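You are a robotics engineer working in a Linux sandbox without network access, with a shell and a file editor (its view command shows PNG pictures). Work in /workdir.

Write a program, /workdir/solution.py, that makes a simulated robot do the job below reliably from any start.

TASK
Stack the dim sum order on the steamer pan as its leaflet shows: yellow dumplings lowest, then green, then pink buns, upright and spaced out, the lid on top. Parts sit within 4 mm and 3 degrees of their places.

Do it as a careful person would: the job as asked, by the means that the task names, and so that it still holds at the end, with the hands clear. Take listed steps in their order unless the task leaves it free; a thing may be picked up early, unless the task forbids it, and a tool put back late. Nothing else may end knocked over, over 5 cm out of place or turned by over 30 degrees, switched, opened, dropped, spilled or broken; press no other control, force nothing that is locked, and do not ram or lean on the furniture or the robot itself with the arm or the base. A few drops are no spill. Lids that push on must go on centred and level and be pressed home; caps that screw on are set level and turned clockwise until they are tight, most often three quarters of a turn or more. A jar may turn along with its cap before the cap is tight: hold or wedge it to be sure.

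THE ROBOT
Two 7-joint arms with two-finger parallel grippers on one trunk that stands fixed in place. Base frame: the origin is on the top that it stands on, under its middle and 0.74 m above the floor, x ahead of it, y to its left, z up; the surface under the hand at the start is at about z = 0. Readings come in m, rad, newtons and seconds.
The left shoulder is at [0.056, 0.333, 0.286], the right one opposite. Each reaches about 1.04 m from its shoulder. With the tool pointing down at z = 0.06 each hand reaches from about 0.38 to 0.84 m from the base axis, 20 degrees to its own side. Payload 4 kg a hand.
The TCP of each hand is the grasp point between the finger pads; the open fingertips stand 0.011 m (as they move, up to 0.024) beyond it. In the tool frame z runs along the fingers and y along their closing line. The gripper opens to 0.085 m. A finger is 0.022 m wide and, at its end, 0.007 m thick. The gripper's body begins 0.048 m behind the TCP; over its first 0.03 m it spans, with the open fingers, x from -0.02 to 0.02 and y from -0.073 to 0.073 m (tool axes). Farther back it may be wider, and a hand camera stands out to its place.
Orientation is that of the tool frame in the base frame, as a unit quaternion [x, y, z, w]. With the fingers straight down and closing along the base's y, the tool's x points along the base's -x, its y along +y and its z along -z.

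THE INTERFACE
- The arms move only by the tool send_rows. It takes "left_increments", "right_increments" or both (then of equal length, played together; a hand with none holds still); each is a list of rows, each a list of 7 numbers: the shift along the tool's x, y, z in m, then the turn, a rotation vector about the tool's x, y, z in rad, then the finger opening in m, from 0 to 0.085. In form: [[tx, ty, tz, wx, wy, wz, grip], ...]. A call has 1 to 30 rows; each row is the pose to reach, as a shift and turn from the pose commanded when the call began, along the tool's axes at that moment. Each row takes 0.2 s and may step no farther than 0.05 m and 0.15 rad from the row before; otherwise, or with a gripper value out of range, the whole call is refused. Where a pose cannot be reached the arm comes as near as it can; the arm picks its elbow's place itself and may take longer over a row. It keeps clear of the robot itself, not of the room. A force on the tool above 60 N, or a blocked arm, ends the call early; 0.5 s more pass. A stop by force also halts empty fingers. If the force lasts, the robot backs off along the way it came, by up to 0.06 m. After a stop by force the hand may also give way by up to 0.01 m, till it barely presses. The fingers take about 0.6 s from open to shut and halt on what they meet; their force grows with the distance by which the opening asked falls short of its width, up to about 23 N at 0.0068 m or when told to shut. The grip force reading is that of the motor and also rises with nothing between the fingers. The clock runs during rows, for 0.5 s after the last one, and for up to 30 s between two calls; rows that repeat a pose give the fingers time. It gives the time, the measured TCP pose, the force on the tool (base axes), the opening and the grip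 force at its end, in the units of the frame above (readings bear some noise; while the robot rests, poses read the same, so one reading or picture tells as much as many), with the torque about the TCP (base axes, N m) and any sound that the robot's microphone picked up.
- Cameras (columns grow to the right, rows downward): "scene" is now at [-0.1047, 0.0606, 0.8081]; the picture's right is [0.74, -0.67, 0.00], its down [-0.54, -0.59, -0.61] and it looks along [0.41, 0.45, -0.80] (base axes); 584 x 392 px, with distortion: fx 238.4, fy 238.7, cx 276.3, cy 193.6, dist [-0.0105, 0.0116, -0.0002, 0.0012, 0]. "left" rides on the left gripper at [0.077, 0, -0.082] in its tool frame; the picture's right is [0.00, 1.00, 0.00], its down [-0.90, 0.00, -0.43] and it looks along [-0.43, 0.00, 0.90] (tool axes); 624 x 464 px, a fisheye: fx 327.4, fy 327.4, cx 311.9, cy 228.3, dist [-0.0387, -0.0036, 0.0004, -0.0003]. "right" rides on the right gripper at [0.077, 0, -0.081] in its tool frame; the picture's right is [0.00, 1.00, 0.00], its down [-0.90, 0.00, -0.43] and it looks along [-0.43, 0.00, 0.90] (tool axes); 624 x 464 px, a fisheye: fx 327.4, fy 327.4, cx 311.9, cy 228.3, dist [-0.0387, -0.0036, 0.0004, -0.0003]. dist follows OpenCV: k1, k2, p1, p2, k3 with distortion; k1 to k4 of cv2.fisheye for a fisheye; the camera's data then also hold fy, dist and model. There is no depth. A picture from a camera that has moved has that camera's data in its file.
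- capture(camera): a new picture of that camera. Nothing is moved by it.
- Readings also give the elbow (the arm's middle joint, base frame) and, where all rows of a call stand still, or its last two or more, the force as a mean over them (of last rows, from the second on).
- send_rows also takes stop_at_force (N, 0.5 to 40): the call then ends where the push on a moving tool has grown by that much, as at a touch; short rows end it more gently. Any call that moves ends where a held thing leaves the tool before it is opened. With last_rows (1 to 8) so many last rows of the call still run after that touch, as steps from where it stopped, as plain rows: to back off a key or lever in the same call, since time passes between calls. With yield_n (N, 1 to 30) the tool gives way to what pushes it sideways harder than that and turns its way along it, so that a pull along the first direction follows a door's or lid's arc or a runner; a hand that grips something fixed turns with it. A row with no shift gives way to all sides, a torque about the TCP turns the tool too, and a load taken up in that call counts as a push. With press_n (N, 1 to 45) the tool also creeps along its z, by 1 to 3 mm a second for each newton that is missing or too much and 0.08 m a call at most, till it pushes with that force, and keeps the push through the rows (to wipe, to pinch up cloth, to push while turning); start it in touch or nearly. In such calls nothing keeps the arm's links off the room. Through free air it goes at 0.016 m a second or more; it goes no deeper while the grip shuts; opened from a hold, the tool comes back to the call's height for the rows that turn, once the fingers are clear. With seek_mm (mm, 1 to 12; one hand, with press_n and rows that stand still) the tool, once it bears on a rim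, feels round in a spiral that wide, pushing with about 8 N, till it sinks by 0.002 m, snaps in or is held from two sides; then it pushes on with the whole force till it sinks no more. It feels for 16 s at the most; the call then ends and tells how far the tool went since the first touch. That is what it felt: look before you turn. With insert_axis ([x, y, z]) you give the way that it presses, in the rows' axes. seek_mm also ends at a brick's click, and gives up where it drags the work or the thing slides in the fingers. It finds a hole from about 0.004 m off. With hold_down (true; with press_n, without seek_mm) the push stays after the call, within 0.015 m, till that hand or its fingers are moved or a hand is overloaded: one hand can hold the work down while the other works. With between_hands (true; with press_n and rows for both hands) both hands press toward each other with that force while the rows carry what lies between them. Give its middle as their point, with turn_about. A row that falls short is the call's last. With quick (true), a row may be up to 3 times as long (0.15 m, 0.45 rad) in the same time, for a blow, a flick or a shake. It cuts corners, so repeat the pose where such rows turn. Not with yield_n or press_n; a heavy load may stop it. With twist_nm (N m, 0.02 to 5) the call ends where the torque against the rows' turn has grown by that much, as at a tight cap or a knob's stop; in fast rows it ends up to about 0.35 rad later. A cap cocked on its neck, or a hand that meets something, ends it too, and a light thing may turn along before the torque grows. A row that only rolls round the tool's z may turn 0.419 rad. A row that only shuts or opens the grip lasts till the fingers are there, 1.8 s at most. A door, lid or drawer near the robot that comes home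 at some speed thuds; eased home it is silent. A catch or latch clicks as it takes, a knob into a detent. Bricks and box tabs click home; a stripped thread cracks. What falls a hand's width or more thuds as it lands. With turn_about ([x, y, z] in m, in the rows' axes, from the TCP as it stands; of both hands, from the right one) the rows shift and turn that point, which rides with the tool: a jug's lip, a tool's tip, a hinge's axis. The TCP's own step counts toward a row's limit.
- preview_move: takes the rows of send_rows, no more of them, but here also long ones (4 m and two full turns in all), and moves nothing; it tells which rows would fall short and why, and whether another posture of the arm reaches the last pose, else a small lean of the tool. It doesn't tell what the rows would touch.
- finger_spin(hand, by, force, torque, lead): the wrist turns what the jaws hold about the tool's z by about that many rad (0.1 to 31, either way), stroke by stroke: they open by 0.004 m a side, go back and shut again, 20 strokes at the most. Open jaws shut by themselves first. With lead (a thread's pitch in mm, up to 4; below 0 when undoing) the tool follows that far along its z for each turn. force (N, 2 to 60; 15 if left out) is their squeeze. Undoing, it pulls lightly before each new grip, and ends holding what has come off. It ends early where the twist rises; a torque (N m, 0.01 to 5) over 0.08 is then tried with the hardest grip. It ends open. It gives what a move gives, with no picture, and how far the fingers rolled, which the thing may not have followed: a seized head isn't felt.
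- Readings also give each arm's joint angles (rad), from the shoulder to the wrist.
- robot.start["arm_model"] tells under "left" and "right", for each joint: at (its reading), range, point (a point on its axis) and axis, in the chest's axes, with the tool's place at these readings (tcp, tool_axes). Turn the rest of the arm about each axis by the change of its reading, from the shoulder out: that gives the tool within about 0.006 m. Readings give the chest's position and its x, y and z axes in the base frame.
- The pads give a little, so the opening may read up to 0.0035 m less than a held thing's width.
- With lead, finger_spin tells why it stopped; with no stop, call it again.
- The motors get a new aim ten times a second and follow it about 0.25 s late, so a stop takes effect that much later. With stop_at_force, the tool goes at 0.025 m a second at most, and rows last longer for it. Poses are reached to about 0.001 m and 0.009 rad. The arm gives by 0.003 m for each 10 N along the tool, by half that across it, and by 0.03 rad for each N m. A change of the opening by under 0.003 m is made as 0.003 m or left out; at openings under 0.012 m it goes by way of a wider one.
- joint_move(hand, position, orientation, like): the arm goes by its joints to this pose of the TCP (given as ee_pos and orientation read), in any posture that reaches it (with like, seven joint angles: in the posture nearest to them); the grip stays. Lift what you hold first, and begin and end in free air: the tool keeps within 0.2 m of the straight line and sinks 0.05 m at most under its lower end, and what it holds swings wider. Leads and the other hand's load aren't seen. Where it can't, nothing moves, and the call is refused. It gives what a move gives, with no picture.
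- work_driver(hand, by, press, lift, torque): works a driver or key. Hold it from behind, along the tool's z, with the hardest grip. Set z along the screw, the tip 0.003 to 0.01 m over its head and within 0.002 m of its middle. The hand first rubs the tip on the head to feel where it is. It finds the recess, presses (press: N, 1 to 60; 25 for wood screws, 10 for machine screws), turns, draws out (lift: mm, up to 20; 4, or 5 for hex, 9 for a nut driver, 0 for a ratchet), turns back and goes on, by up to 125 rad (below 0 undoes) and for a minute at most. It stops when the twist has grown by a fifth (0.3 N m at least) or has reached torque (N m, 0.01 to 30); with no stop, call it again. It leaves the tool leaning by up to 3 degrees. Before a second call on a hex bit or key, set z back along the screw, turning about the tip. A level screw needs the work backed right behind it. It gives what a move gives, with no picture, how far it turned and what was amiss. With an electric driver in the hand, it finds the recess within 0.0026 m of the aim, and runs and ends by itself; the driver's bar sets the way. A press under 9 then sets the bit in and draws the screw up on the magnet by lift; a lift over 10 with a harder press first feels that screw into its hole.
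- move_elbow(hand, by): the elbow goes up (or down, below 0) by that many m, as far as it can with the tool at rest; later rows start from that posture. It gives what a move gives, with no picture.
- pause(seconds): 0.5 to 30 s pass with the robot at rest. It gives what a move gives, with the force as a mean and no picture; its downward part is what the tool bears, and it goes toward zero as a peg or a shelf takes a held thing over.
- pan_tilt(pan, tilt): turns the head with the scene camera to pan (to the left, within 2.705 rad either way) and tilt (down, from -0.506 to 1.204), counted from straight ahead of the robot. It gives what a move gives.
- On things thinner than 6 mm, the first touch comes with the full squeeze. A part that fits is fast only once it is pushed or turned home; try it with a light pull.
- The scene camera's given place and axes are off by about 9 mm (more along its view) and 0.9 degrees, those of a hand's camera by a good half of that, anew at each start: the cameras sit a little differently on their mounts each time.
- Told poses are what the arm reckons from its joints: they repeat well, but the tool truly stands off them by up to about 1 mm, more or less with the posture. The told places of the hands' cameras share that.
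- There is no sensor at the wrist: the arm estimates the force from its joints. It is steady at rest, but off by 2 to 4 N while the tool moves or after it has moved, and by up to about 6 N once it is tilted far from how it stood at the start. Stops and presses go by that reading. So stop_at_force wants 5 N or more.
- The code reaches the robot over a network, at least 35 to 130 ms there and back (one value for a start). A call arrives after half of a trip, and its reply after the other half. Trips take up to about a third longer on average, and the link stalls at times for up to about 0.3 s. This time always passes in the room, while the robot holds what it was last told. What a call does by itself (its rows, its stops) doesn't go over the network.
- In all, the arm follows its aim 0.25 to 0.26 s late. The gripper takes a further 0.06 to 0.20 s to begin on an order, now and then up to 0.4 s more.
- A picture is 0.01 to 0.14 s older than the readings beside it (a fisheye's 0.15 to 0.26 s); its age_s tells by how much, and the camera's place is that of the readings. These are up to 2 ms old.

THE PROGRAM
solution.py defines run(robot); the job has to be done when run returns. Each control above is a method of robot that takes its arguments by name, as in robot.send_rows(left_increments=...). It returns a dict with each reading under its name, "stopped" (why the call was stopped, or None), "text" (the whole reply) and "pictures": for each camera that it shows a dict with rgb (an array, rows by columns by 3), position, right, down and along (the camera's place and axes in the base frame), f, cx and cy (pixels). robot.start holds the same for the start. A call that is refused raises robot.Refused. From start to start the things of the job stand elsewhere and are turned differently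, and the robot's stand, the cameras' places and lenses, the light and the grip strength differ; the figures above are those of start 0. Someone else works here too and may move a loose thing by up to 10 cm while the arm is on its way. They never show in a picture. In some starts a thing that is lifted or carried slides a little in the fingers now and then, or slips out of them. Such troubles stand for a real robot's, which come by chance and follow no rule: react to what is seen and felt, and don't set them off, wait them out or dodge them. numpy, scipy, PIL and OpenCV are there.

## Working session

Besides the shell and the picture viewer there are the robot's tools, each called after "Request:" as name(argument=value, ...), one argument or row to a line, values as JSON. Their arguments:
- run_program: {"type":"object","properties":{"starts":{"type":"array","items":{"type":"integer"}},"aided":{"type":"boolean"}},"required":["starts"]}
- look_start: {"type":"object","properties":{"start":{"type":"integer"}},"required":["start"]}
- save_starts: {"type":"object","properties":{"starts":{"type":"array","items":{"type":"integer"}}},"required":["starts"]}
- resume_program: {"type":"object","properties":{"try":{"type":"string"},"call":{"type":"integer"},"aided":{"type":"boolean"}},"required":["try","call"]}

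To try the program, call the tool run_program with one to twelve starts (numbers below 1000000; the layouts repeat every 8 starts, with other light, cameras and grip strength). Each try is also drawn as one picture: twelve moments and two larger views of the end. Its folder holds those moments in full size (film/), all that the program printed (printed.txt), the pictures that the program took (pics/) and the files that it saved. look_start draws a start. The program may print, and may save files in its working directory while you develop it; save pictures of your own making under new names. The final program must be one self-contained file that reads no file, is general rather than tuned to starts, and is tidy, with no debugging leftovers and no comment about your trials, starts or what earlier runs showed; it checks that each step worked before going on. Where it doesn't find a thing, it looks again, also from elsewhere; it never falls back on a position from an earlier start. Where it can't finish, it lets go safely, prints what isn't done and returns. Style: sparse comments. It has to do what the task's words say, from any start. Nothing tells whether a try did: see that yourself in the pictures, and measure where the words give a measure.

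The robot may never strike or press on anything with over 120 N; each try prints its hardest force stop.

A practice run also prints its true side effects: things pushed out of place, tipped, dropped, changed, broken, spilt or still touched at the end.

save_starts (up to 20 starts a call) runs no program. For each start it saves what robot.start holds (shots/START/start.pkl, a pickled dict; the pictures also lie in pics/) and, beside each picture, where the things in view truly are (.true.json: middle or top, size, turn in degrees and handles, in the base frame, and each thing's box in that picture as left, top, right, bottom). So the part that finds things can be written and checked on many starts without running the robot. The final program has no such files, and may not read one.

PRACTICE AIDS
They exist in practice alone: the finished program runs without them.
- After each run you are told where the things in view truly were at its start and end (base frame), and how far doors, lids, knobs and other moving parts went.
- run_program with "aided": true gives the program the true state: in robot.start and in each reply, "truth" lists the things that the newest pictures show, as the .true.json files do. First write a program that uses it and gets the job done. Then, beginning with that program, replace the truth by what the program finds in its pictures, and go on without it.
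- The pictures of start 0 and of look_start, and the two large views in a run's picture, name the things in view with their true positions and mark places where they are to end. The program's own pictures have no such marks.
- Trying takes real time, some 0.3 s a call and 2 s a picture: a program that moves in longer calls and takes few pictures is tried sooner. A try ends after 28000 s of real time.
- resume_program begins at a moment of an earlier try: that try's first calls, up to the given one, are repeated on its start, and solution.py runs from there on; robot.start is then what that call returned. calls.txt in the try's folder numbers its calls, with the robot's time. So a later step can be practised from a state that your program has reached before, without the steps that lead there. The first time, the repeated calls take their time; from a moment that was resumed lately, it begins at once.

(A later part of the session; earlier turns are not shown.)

View /workdir/v/a.png

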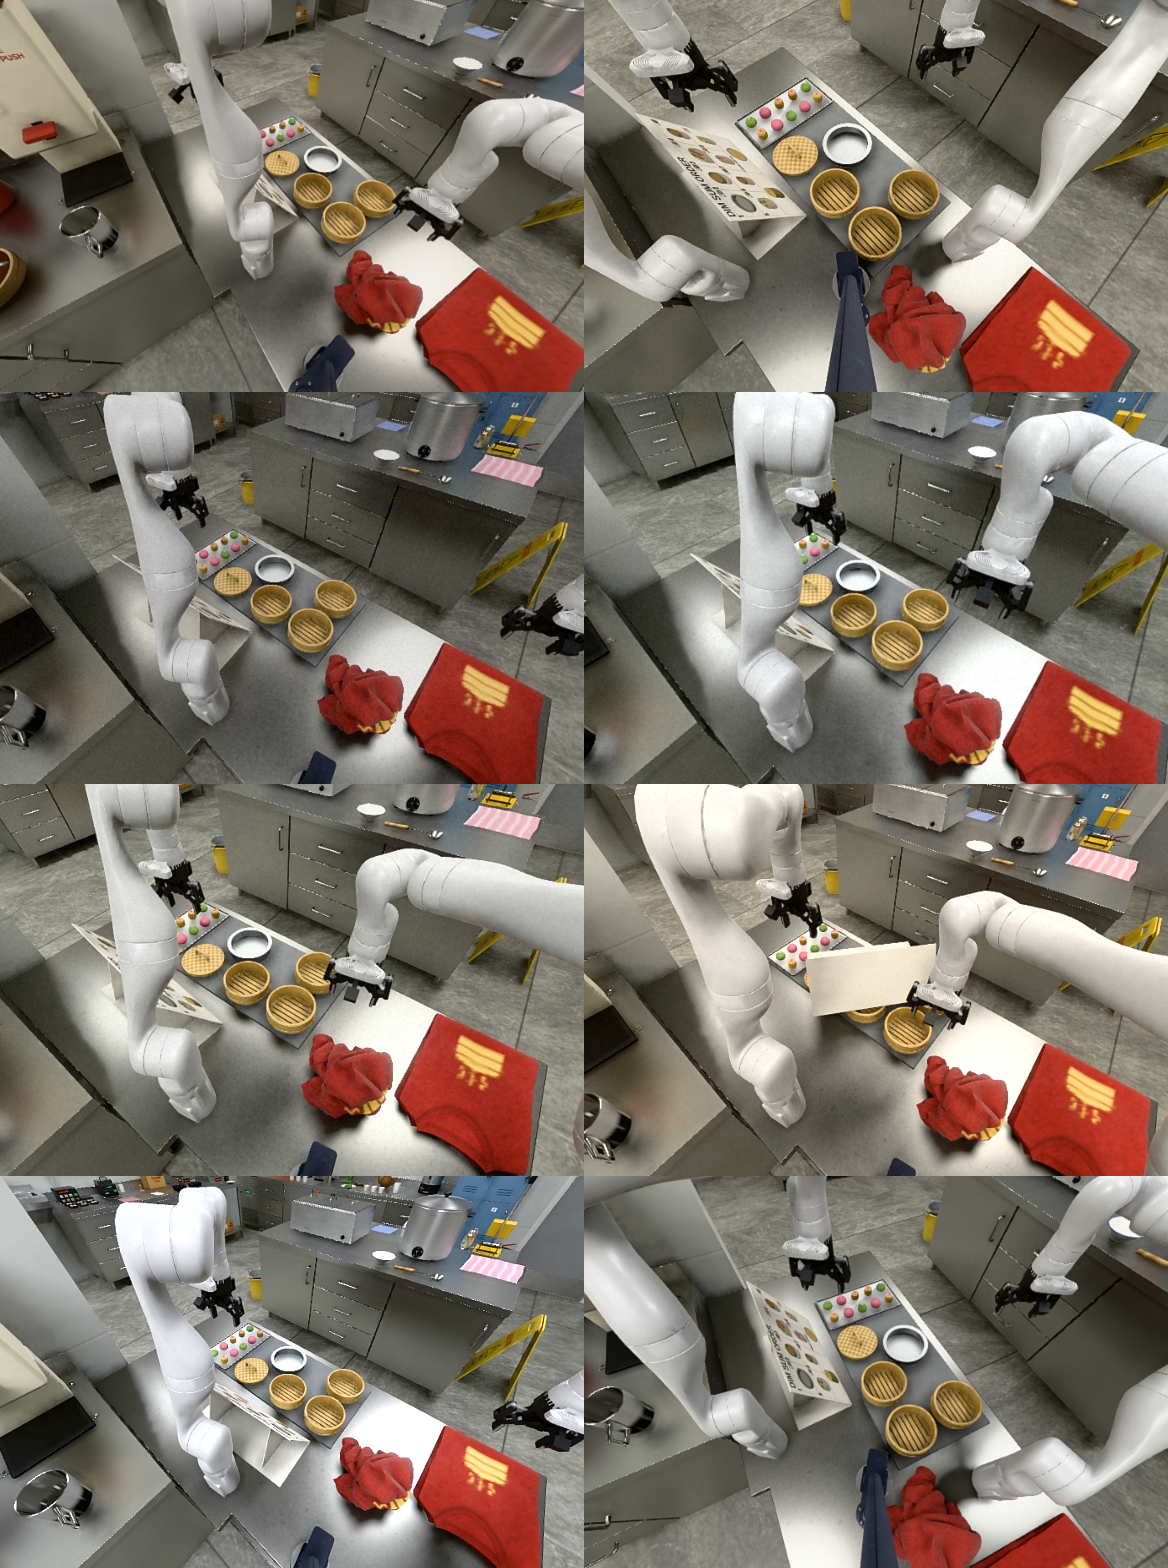

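```bash
cd /workdir; python3 - <<'E'
import pickle,json,cv2,numpy as np,glob
ims=[]
for n in [5,13]:
    s=pickle.load(open(f'shots/{n}/start.pkl','rb'))
    ims.append(np.hstack([s['pictures'][c]['rgb'][:,:,::-1] for c in ['left','right']]))
cv2.imwrite('v/a.png',np.vstack(ims))
for t in json.load(open(f'shots/5/pics/000_scene.true.json'))['things']:
    if 'leaf' in t['name'] or 'board' in t['name']: print(t)
s=pickle.load(open(f'shots/1/start.pkl','rb'))
im=s['pictures']['scene']['rgb'][:,:,::-1]
cv2.imwrite('v/b.png',cv2.resize(im[60:280,30:380],None,fx=3.5,fy=3.5,interpolation=cv2.INTER_CUBIC))
E
```

```text
{'name': 'dim sum leaflet', 'centre': [0.564, 0.354, 0.089], 'size': [0.42, 0.193, 0.265], 'yaw': 130.0, 'tilt': 120, 'foot_top_z': [-0.062, 0.239], 'box': [221, 157, 352, 232]}
{'name': 'dim sum board', 'centre': [0.569, 0.393, 0.006], 'size': [0.74, 0.34, 0.012], 'yaw': 79.0, 'tilt': 0, 'foot_top_z': [0.0, 0.012], 'box': [183, 152, 367, 286]}
```

View /workdir/v/a.png

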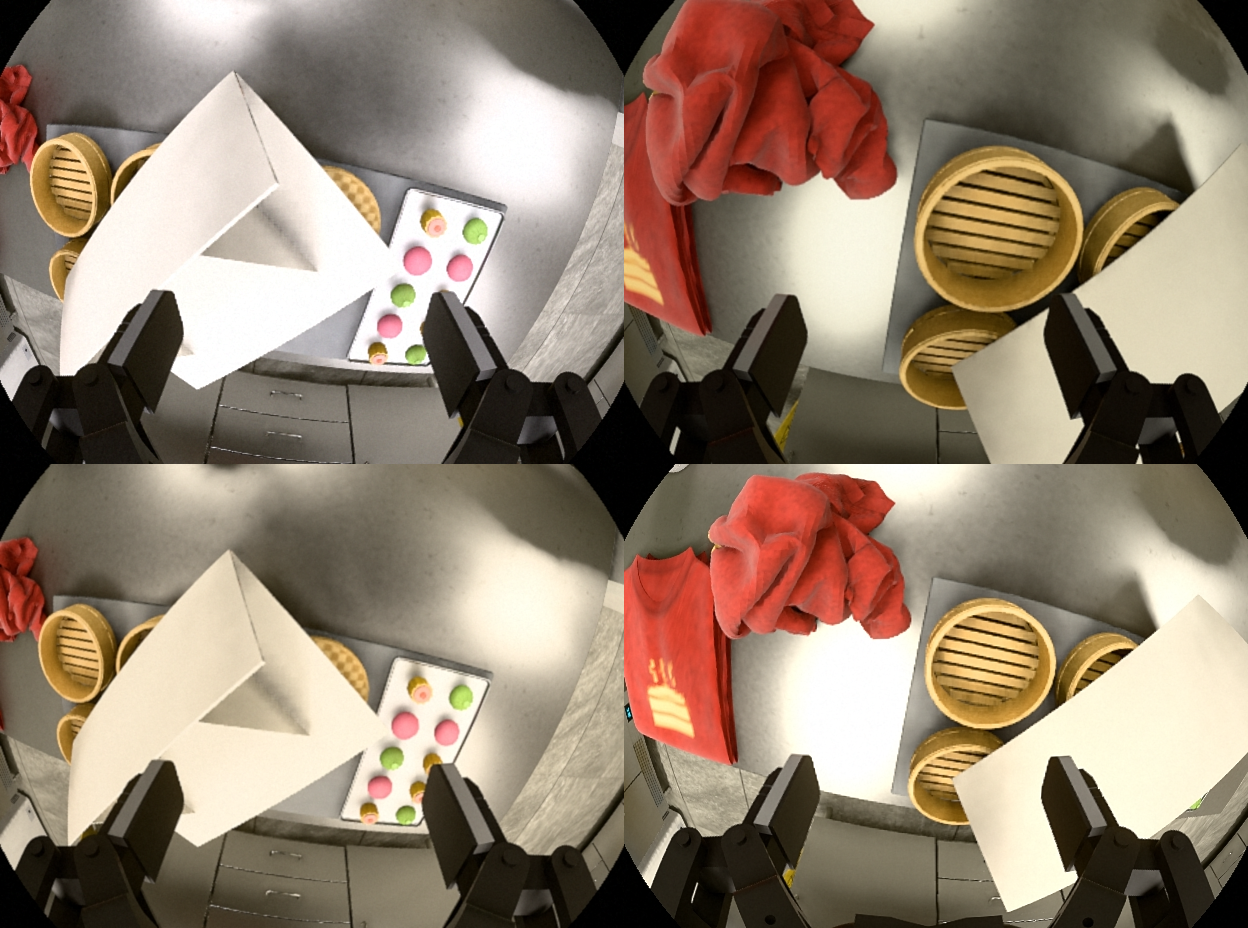

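View /workdir/v/b.png

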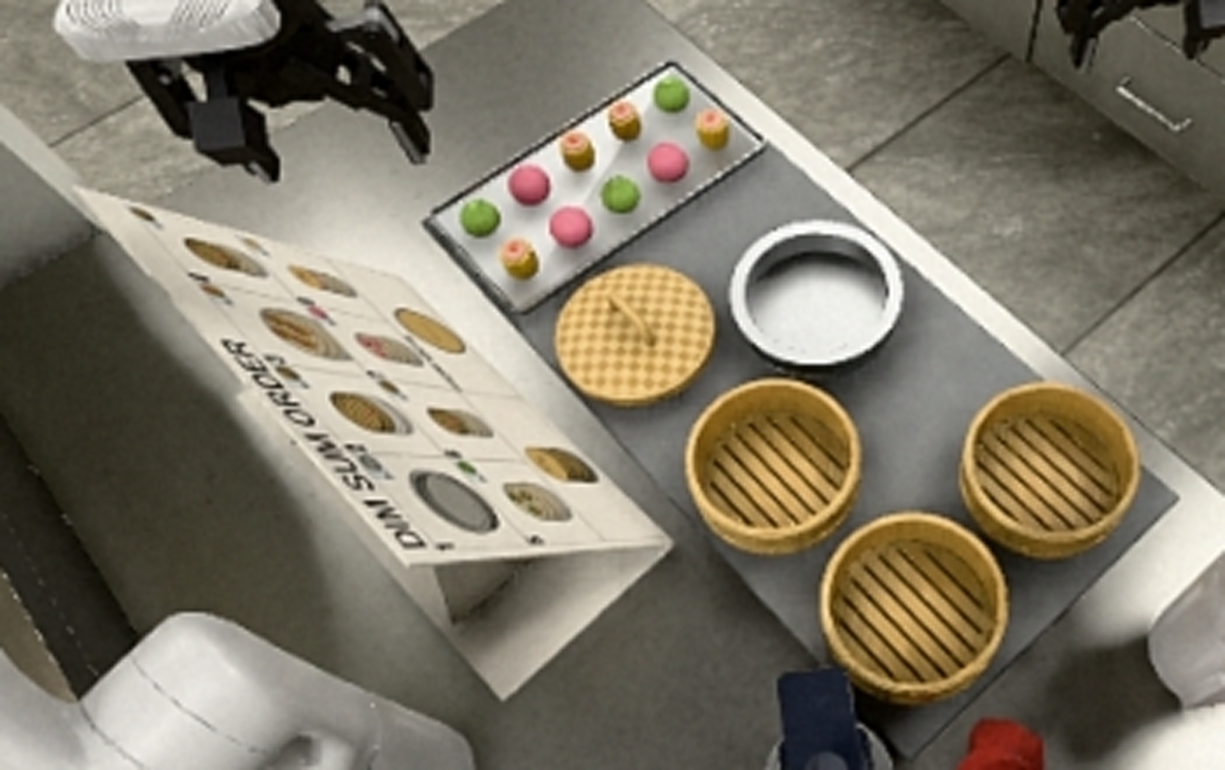

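```bash
cd /workdir; cat > lib0.py <<'E'
import numpy as np, cv2, pickle
from scipy.spatial.transform import Rotation as Rot
CAM=np.array([0.077,0,-0.082]); 
def down(yaw):
    # tool x points along heading yaw
    c,s=np.cos(yaw),np.sin(yaw)
    return np.array([[c,s,0],[s,-c,0],[0,0,-1.]])
def look_pose(eye,target,up):
    a=np.array(target,float)-eye; a/=np.linalg.norm(a)
    d=-np.array(up,float); d-=a*(a@d); d/=np.linalg.norm(d)
    r=np.cross(d,a)
    C=np.array([r,d,a]).T
    T=np.array([[0,1,0],[-.9025,0,-.4308],[-.4308,0,.9025]]).T
    R=C@T.T
    R=Rot.from_matrix(R).as_matrix()
    return np.array(eye)-R@CAM,R
class Arm:
    def __init__(s,robot,hand):
        s.r=robot;s.h=hand;s.last=robot.start;s.sync();s.grip=min(.085,s.last[hand+'_opening'])
    def meas(s): return np.array(s.last[s.h+'_ee_pos']),Rot.from_quat(s.last[s.h+'_orientation']).as_matrix()
    def sync(s): s.p,s.R=s.meas()
    def move(s,p=None,R=None,grip=None,v=0.04,w=0.12,hold=0,**kw):
        p=s.p if p is None else np.array(p,float); R=s.R if R is None else R
        if grip is not None: s.grip=grip
        while True:
            d=s.R.T@(p-s.p); rv=Rot.from_matrix(s.R.T@R).as_rotvec()
            n=int(max(1,np.ceil(np.linalg.norm(d)/v),np.ceil(np.linalg.norm(rv)/w)))
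            m=min(n,30-hold)
            rows=[[*map(float,d*i/n),*map(float,rv*i/n),float(s.grip)] for i in range(1,m+1)]
            rows+=[rows[-1]]*hold
            s.last=s.r.send_rows(**{s.h+'_increments':rows},**kw)
            s.p=s.p+s.R@d*m/n; s.R=s.R@Rot.from_rotvec(rv*m/n).as_matrix()
            if s.last['stopped']:
                print('stopped',s.last['stopped']); s.sync(); break
            if m==n: break
        return s.last
    def jm(s,p,R,**kw):
        s.last=s.r.joint_move(hand=s.h,position=list(map(float,p)),orientation=list(map(float,Rot.from_matrix(R).as_quat())),**kw); s.p=np.array(p,float); s.R=R
        return s.last
E
cat > solution.py <<'E'
import sys
exec(open('/workdir/lib0.py').read()) if False else None
E
cat > mk.sh <<'E'
#!/bin/bash
cat "$@" > /workdir/solution.py
E
chmod +x mk.sh
cat > e1.py <<'E'
def run(robot):
    A=Arm(robot,'right')
    c=np.array([0.338,0.31,0.133]); y=np.radians(37)
    u=np.array([np.cos(y),np.sin(y),0]); n=np.array([np.sin(y),-np.cos(y),0])
    N=n*np.cos(.5)+np.array([0,0,1])*np.sin(.5); U=np.cross(N,u)
    if U[2]<0:U=-U
    A.move([0.5,-0.2,0.35])
    for du,dv,dist in [(0,0,.32),(-.1,.05,.2),(.1,.05,.2),(.1,-.0,.2),(-.1,0,.2)]:
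        t=c+u*du+U*dv
        eye=t+(N*0.9+U*0.35)*dist
        p,R=look_pose(eye,t-U*0.04,[0,0,1])
        try:
            r=A.jm(p,R)
        except robot.Refused as e:
            print('refused',e); continue
        r=robot.capture(camera='right')
        print(r['text'])
E
./mk.sh lib0.py e1.py
```

```text
(no output)
```

Request:
run_program(
  starts=[1],
  aided=true,
)

```text
start 1: the program ran to its end; ended at 15 s after 11 calls; force stops 0; side effects: none; picture: runs/003_start1/film.png
truly, at the start (base frame, m): dim sum basket middle [0.23, -0.228, 0.04], turned 33.0 degrees; pork dumpling middle [0.681, 0.025, 0.03], turned 33.0 degrees; pork dumpling middle [0.708, 0.118, 0.03], turned 83.0 degrees; pork dumpling middle [0.674, 0.169, 0.03], turned 133.0 degrees; pork dumpling middle [0.544, 0.232, 0.03], turned -177.0 degrees; dim sum basket middle [0.125, -0.088, 0.04], turned 33.0 degrees; chive dumpling middle [0.742, 0.066, 0.032], turned 33.0 degrees; chive dumpling middle [0.612, 0.129, 0.032], turned 83.0 degrees; chive dumpling middle [0.606, 0.273, 0.032], turned 133.0 degrees; dim sum basket middle [0.271, 0.008, 0.04], turned 33.0 degrees; peach bun middle [0.646, 0.077, 0.034], turned 33.0 degrees; peach bun middle [0.578, 0.18, 0.034], turned 83.0 degrees; peach bun middle [0.64, 0.221, 0.034], turned 133.0 degrees; dim sum lid middle [0.441, 0.123, 0.042], turned 33.0 degrees; dim sum leaflet middle [0.338, 0.31, 0.133], turned 37.0 degrees; steamer pan middle [0.444, -0.054, 0.032], turned 33.0 degrees
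truly, at the end (base frame, m): dim sum basket middle [0.23, -0.228, 0.04], turned 33.0 degrees; pork dumpling middle [0.681, 0.025, 0.03], turned 33.0 degrees; pork dumpling middle [0.708, 0.118, 0.03], turned 83.0 degrees; pork dumpling middle [0.674, 0.169, 0.03], turned 133.0 degrees; pork dumpling middle [0.544, 0.232, 0.03], turned -177.0 degrees; dim sum basket middle [0.125, -0.088, 0.04], turned 33.0 degrees; chive dumpling middle [0.742, 0.066, 0.032], turned 33.0 degrees; chive dumpling middle [0.612, 0.129, 0.032], turned 83.0 degrees; chive dumpling middle [0.606, 0.273, 0.032], turned 133.0 degrees; dim sum basket middle [0.271, 0.008, 0.04], turned 33.0 degrees; peach bun middle [0.646, 0.077, 0.034], turned 33.0 degrees; peach bun middle [0.578, 0.18, 0.034], turned 83.0 degrees; peach bun middle [0.64, 0.221, 0.034], turned 133.0 degrees; dim sum lid middle [0.441, 0.123, 0.042], turned 33.0 degrees; dim sum leaflet middle [0.338, 0.31, 0.133], turned 37.0 degrees; dim sum board middle [0.411, -0.004, 0.006], turned 33.0 degrees
taken
taken
taken
taken
taken
```

```bash
cd /workdir; ls -R runs/003_start1; cat runs/003_start1/calls.txt
```

```text
runs/003_start1:
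calls.txt
film
film.png
pics
printed.txt
solution.py

runs/003_start1/film:
00_0s.png
01_0s.png
02_7s.png
03_7s.png
04_7s.png
05_7s.png
06_15s.png
07_15s.png
08_15s.png
09_15s.png
10_15s.png
11_15s.png

runs/003_start1/pics:
000_left.json
000_left.png
000_right.json
000_right.png
000_scene.json
000_scene.png
003_right.json
003_right.png
006_right.json
006_right.png
008_right.json
008_right.png
010_right.json
010_right.png
013_right.json
013_right.png
1 1.6 s send_rows
2 4.6 s joint_move
3 4.7 s capture
4 6.8 s joint_move
5 6.8 s capture
6 10.4 s joint_move
7 10.5 s capture
8 11.6 s joint_move
9 11.6 s capture
10 15.2 s joint_move
11 15.2 s capture
```

View /workdir/runs/003_start1/film.png

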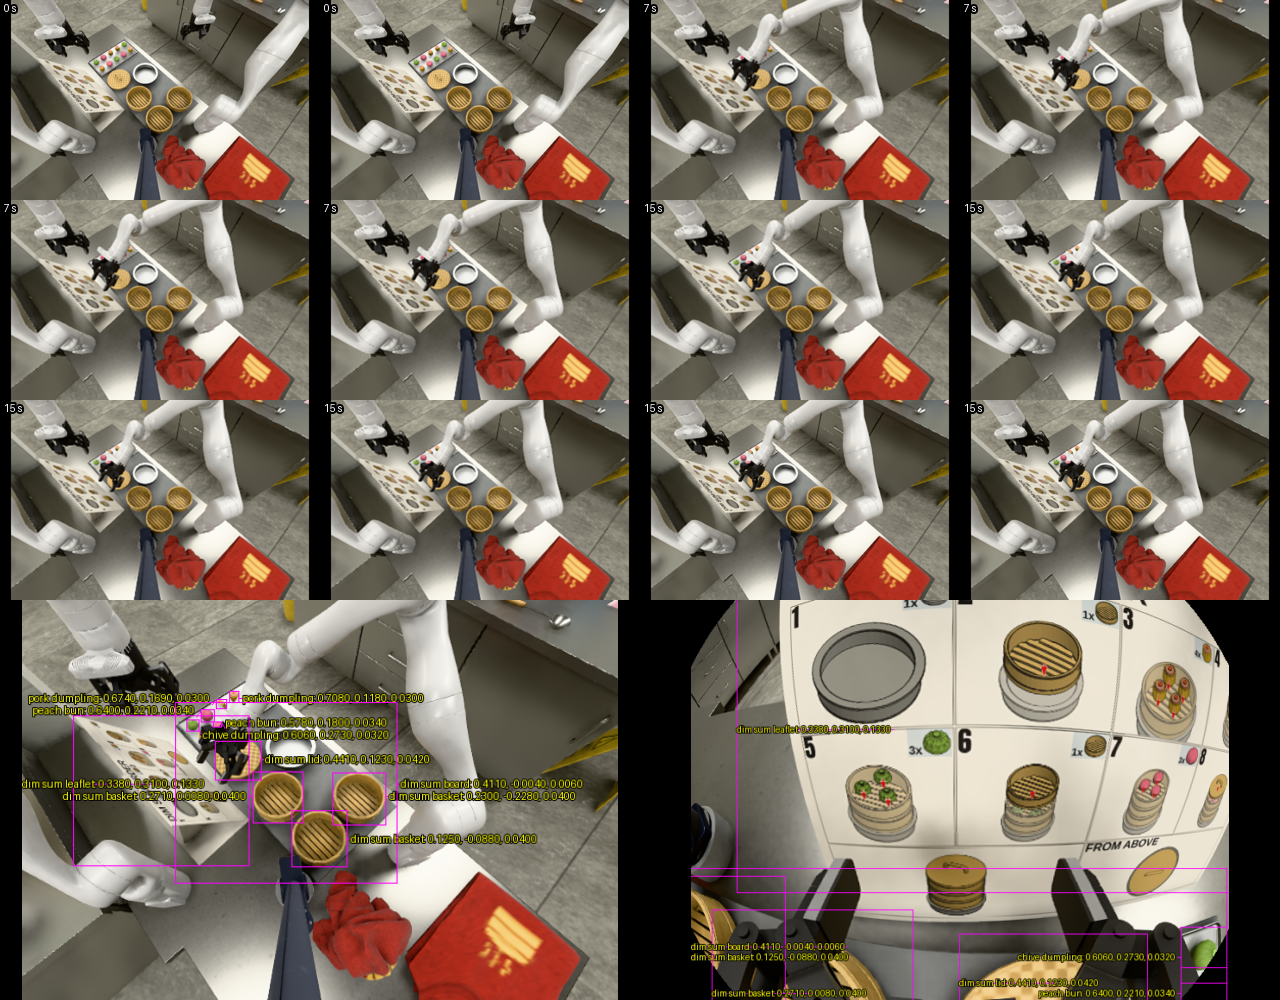

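```bash
cd /workdir; cat > cam.py <<'E'
import numpy as np, cv2, json
def load(path):
    c=json.load(open(path.replace('.png','.json')))
    c={k:(np.array(v) if isinstance(v,list) else v) for k,v in c.items()}
    c['rgb']=cv2.imread(path)[:,:,::-1].copy()
    return c
def project(c,P):
    P=np.asarray(P,float); d=P-c['position']
    x,y,z=d@c['right'],d@c['down'],d@c['along']
    k=c['dist']
    if c['model']=='fisheye':
        r=np.hypot(x,y)+1e-12; t=np.arctan2(r,z); t2=t*t
        s=t*(1+t2*(k[0]+t2*(k[1]+t2*(k[2]+t2*k[3]))))/r
        u,v=x*s,y*s
    else:
        x,y=x/z,y/z; r2=x*x+y*y; s=1+r2*(k[0]+r2*(k[1]+r2*k[4]))
        u=x*s+2*k[2]*x*y+k[3]*(r2+2*x*x); v=y*s+k[2]*(r2+2*y*y)+2*k[3]*x*y
    return np.stack([u*c['f']+c['cx'],v*c['fy']+c['cy']],-1)
def rect(c,o,a,b,w,h,res):
    j,i=np.meshgrid(np.arange(w)-w/2,np.arange(h)-h/2)
    P=o+(j[...,None]*a+i[...,None]*b)*res
    uv=project(c,P).astype(np.float32)
    return cv2.remap(c['rgb'],uv[...,0],uv[...,1],cv2.INTER_CUBIC)
E
python3 - <<'E'
from cam import *
c0=np.array([0.338,0.31,0.133]); y=np.radians(37)
u=np.array([np.cos(y),np.sin(y),0]); n=np.array([np.sin(y),-np.cos(y),0])
a=.5
N=n*np.cos(a)+np.array([0,0,1])*np.sin(a); U=np.cross(N,u)
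if U[2]<0:U=-U
ims=[]
for k in ['003','006','008','010']:
    c=load(f'runs/003_start1/pics/{k}_right.png')
    ims.append(rect(c,c0+n*0.015,u,-U,1300,950,0.00036)[:,:,::-1])
cv2.imwrite('v/a.png',ims[0]); cv2.imwrite('v/b.png',np.hstack([ims[1][:,:650],ims[2][:,650:]]))
E
```

```text
(no output)
```

View /workdir/v/a.png

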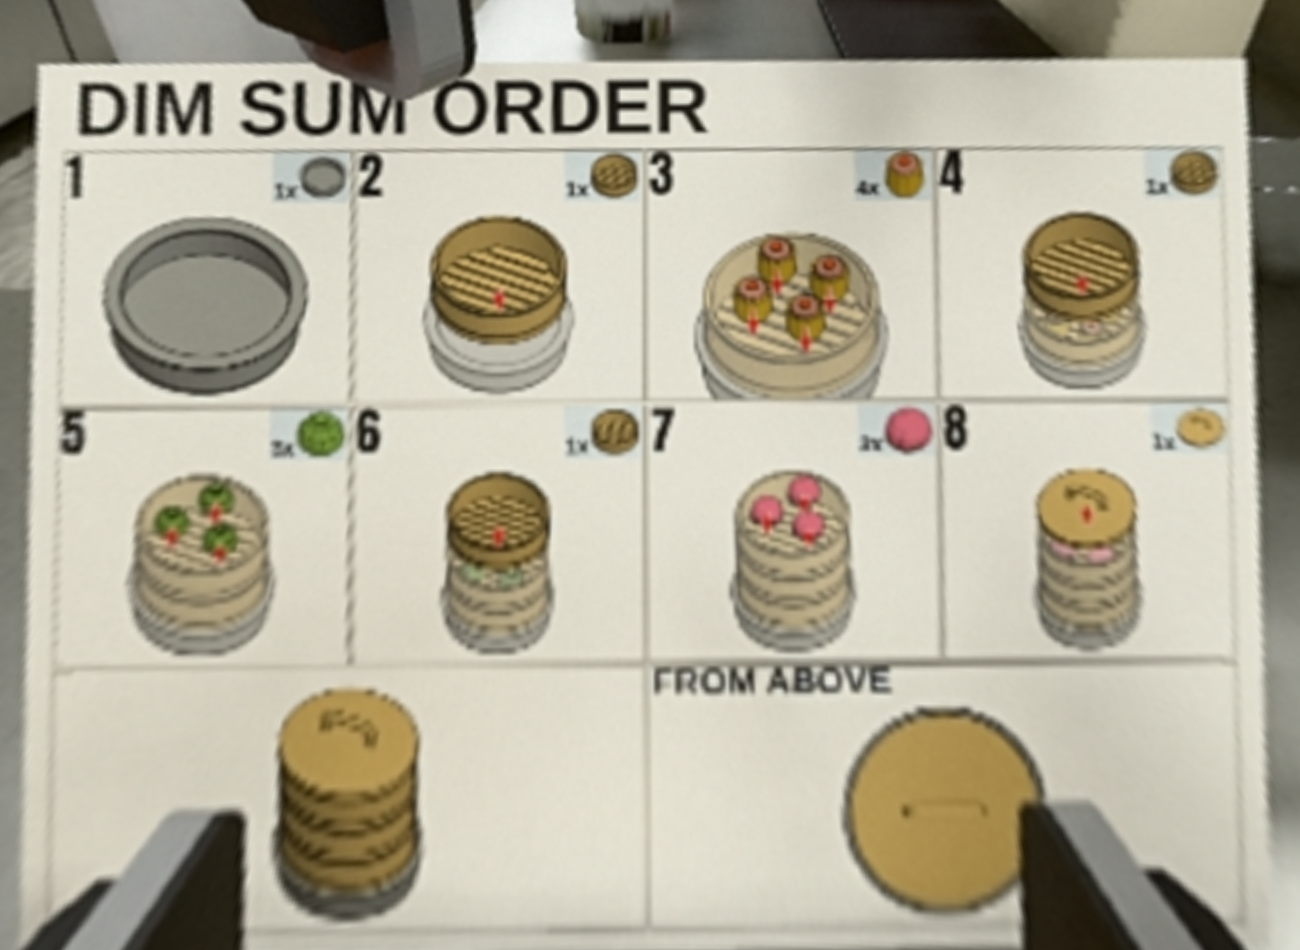

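View /workdir/v/b.png

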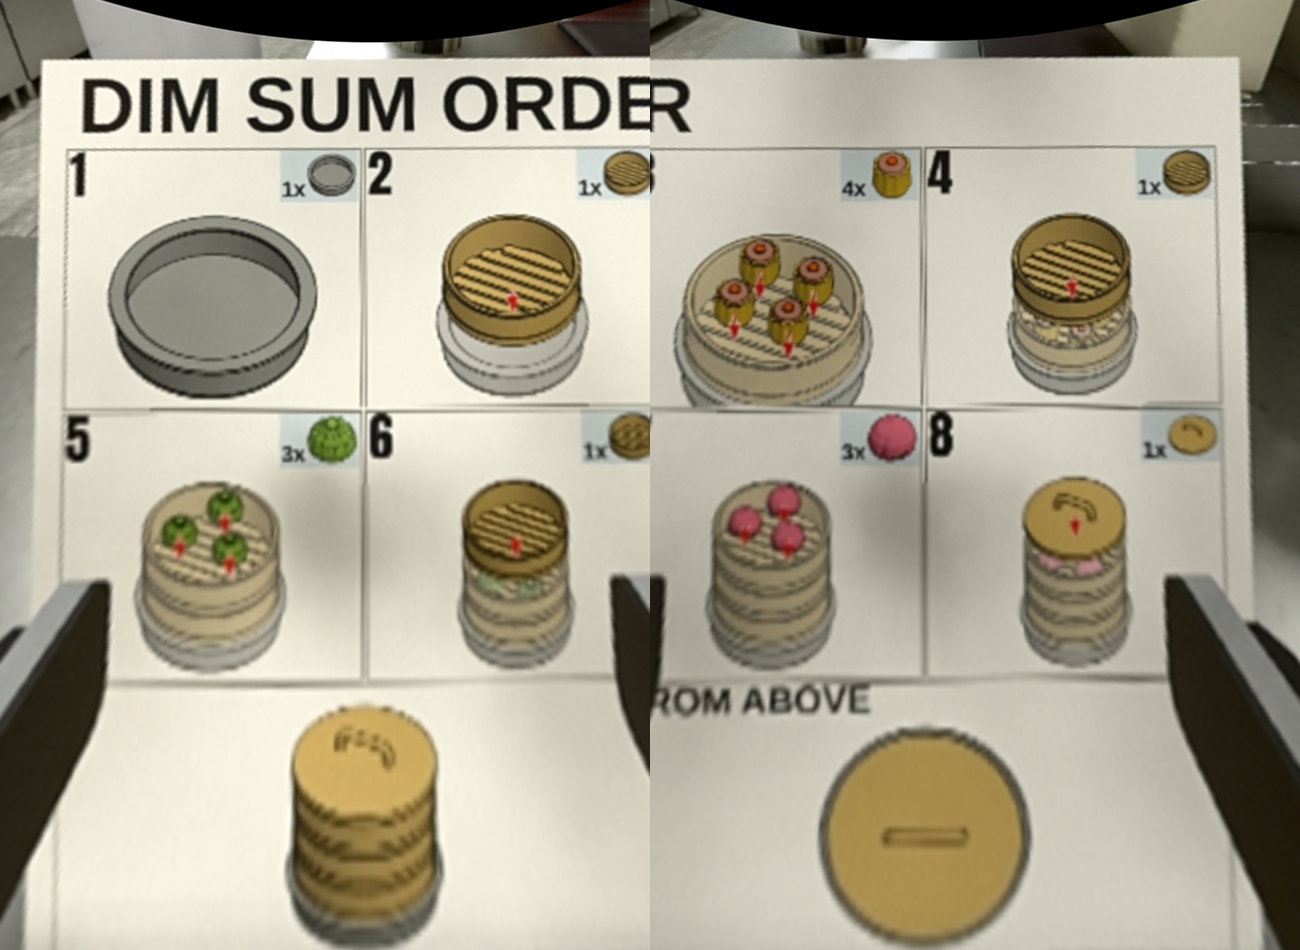

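```bash
cd /workdir; cat > e2.py <<'E'
def run(robot):
    import json
    print(json.dumps(robot.start['truth'])[:1500])
    A=Arm(robot,'right')
    c=np.array([0.338,0.31,0.133]); y=np.radians(37)
    u=np.array([np.cos(y),np.sin(y),0]); n=np.array([np.sin(y),-np.cos(y),0])
    N=n*np.cos(.5)+np.array([0,0,1])*np.sin(.5); U=np.cross(N,u)
    if U[2]<0:U=-U
    c=c+n*0.015
    A.move([0.5,-0.2,0.35])
    def shot(eye,t,up=[0,0,1]):
        p,R=look_pose(eye,t,up)
        try:
            r=A.jm(p,R)
        except robot.Refused as e:
            print('refused',e); return
        robot.pause(seconds=0.6)
        r=robot.capture(camera='right')
        print(np.round(eye,3),np.round(t,3),r.keys() if False else '')
    for du,dv,dist in [(.048,.06,.135),(-.158,-.035,.135),(.048,-.035,.135),(-.158,.06,.135)]:
        t=c+u*du+U*dv
        shot(t+N*dist,t-U*0.015)
    A.move(A.p+[0.05,-0.1,0.1])
    def side(t,az,el,d):
        t=np.array(t); az=np.radians(az); el=np.radians(el)
        shot(t+d*np.array([np.cos(az)*np.cos(el),np.sin(az)*np.cos(el),np.sin(el)]),t)
    side([0.444,-0.054,0.04],-100,45,0.22)
    side([0.444,-0.054,0.04],-100,85,0.22)
    side([0.441,0.123,0.05],-57,45,0.2)
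    side([0.441,0.123,0.05],-57,85,0.2)
    side([0.64,0.08,0.03],-110,40,0.17)
    side([0.64,0.08,0.03],-110,80,0.17)
    side([0.271,0.008,0.04],-30,50,0.22)
    side([0.271,0.008,0.04],-30,88,0.2)
E
./mk.sh lib0.py e2.py
```

```text
(no output)
```

Request:
run_program(
  starts=[1],
  aided=true,
)

```text
start 1: the program ran to its end; ended at 53 s after 38 calls; force stops 1, the hardest at 80 N; side effects: none; picture: runs/004_start1/film.png
truly, at the start (base frame, m): dim sum basket middle [0.23, -0.228, 0.04], turned 33.0 degrees; pork dumpling middle [0.681, 0.025, 0.03], turned 33.0 degrees; pork dumpling middle [0.708, 0.118, 0.03], turned 83.0 degrees; pork dumpling middle [0.674, 0.169, 0.03], turned 133.0 degrees; pork dumpling middle [0.544, 0.232, 0.03], turned -177.0 degrees; dim sum basket middle [0.125, -0.088, 0.04], turned 33.0 degrees; chive dumpling middle [0.742, 0.066, 0.032], turned 33.0 degrees; chive dumpling middle [0.612, 0.129, 0.032], turned 83.0 degrees; chive dumpling middle [0.606, 0.273, 0.032], turned 133.0 degrees; dim sum basket middle [0.271, 0.008, 0.04], turned 33.0 degrees; peach bun middle [0.646, 0.077, 0.034], turned 33.0 degrees; peach bun middle [0.578, 0.18, 0.034], turned 83.0 degrees; peach bun middle [0.64, 0.221, 0.034], turned 133.0 degrees; dim sum lid middle [0.441, 0.123, 0.042], turned 33.0 degrees; dim sum leaflet middle [0.338, 0.31, 0.133], turned 37.0 degrees; steamer pan middle [0.444, -0.054, 0.032], turned 33.0 degrees
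truly, at the end (base frame, m): dim sum basket middle [0.231, -0.226, 0.04], turned 33.0 degrees; pork dumpling middle [0.703, 0.081, 0.036], turned 5.0 degrees; pork dumpling middle [0.767, 0.151, 0.029], turned 57.0 degrees; pork dumpling middle [0.757, 0.212, 0.027], turned 107.0 degrees; pork dumpling middle [0.664, 0.324, 0.029], turned 157.0 degrees; dim sum basket middle [0.127, -0.086, 0.04], turned 33.0 degrees; chive dumpling middle [0.777, 0.089, 0.033], turned 6.0 degrees; chive dumpling middle [0.685, 0.203, 0.034], turned 58.0 degrees; chive dumpling middle [0.737, 0.335, 0.025], turned 108.0 degrees; dim sum basket middle [0.271, -0.015, 0.04], turned 24.0 degrees; peach bun middle [0.695, 0.143, 0.038], turned 7.0 degrees; peach bun middle [0.674, 0.264, 0.034], turned 59.0 degrees; peach bun middle [0.747, 0.274, 0.029], turned 108.0 degrees; dim sum lid middle [0.564, 0.237, 0.042], turned 45.0 degrees; steamer pan middle [0.413, -0.077, 0.032], turned 40.0 degrees; dim sum board middle [0.413, -0.002, 0.006], turned 33.0 degrees
[{"name": "dim sum basket", "centre": [0.23, -0.228, 0.04], "size": [0.148, 0.148, 0.056], "yaw": 33.0, "tilt": 0, "foot_top_z": [0.012, 0.068]}, {"name": "pork dumpling", "centre": [0.681, 0.025, 0.03], "size": [0.033, 0.031, 0.028], "yaw": 33.0, "tilt": 0, "foot_top_z": [0.016, 0.044]}, {"name": "pork dumpling", "centre": [0.708, 0.118, 0.03], "size": [0.033, 0.031, 0.028], "yaw": 83.0, "tilt": 0, "foot_top_z": [0.016, 0.044]}, {"name": "pork dumpling", "centre": [0.674, 0.169, 0.03], "size": [0.033, 0.031, 0.028], "yaw": 133.0, "tilt": 0, "foot_top_z": [0.016, 0.044]}, {"name": "pork dumpling", "centre": [0.544, 0.232, 0.03], "size": [0.033, 0.031, 0.028], "yaw": -177.0, "tilt": 0, "foot_top_z": [0.016, 0.044]}, {"name":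 "dim sum basket", "centre": [0.125, -0.088, 0.04], "size": [0.148, 0.148, 0.056], "yaw": 33.0, "tilt": 0, "foot_top_z": [0.012, 0.068]}, {"name": "chive dumpling", "centre": [0.742, 0.066, 0.032], "size": [0.039, 0.037, 0.031], "yaw": 33.0, "tilt": 0, "foot_top_z": [0.016, 0.047]}, {"name": "chive dumpling", "centre": [0.612, 0.129, 0.032], "size": [0.039, 0.037, 0.031], "yaw": 83.0, "tilt": 0, "foot_top_z": [0.016, 0.047]}, {"name": "chive dumpling", "centre": [0.606, 0.273, 0.032], "size": [0.039, 0.037, 0.031], "yaw": 133.0, "tilt": 0, "foot_top_z": [0.016, 0.047]}, {"name": "dim sum basket", "centre": [0.271, 0.008, 0.04], "size": [0.148, 0.148, 0.056], "yaw": 33.0, "tilt": 0, "foot_top_z": [0.012, 0.068]}, {"name": "peach bun", "centre": [0.646, 0.077
[0.439 0.255 0.25 ] [0.372 0.344 0.172] 
[0.302 0.095 0.167] [0.235 0.184 0.089] 
[0.467 0.219 0.167] [0.4   0.308 0.089] 
[0.275 0.131 0.25 ] [0.208 0.22  0.172] 
[ 0.417 -0.207  0.196] [ 0.444 -0.054  0.04 ] 
[ 0.441 -0.073  0.259] [ 0.444 -0.054  0.04 ] 
[0.518 0.004 0.191] [0.441 0.123 0.05 ] 
[0.45  0.108 0.249] [0.441 0.123 0.05 ] 
[ 0.595 -0.042  0.139] [0.64 0.08 0.03] 
[0.63  0.052 0.197] [0.64 0.08 0.03] 
[ 0.393 -0.063  0.209] [0.271 0.008 0.04 ] 
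[0.277 0.005 0.24 ] [0.271 0.008 0.04 ]
```

```bash
cd /workdir; ls runs/004_start1/pics/*.png; python3 - <<'E'
from cam import *
import glob
fs=sorted(glob.glob('runs/004_start1/pics/*_right.png'))[1:]
c0=np.array([0.338,0.31,0.133]); y=np.radians(37)
u=np.array([np.cos(y),np.sin(y),0]); n=np.array([np.sin(y),-np.cos(y),0])
a=.5
N=n*np.cos(a)+np.array([0,0,1])*np.sin(a); U=np.cross(N,u)
if U[2]<0:U=-U
ims=[]
for f,(du,dv) in zip(fs[:4],[(.048,.06),(-.158,-.035),(.048,-.035),(-.158,.06)]):
    c=load(f)
    ims.append(rect(c,c0+n*0.015+u*du+U*dv,u,-U,640,600,0.00018)[:,:,::-1])
cv2.imwrite('v/a.png',np.vstack([np.hstack(ims[:2]),np.hstack(ims[2:])]))
ims=[cv2.imread(f) for f in fs[4:]]
cv2.imwrite('v/b.png',np.vstack([np.hstack(ims[i:i+2]) for i in range(0,8,2)]))
E
```

```text
runs/004_start1/pics/000_left.png
runs/004_start1/pics/000_right.png
runs/004_start1/pics/000_scene.png
runs/004_start1/pics/005_right.png
runs/004_start1/pics/008_right.png
runs/004_start1/pics/012_right.png
runs/004_start1/pics/016_right.png
runs/004_start1/pics/021_right.png
runs/004_start1/pics/024_right.png
runs/004_start1/pics/028_right.png
runs/004_start1/pics/031_right.png
runs/004_start1/pics/035_right.png
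runs/004_start1/pics/038_right.png
runs/004_start1/pics/042_right.png
runs/004_start1/pics/045_right.png
```

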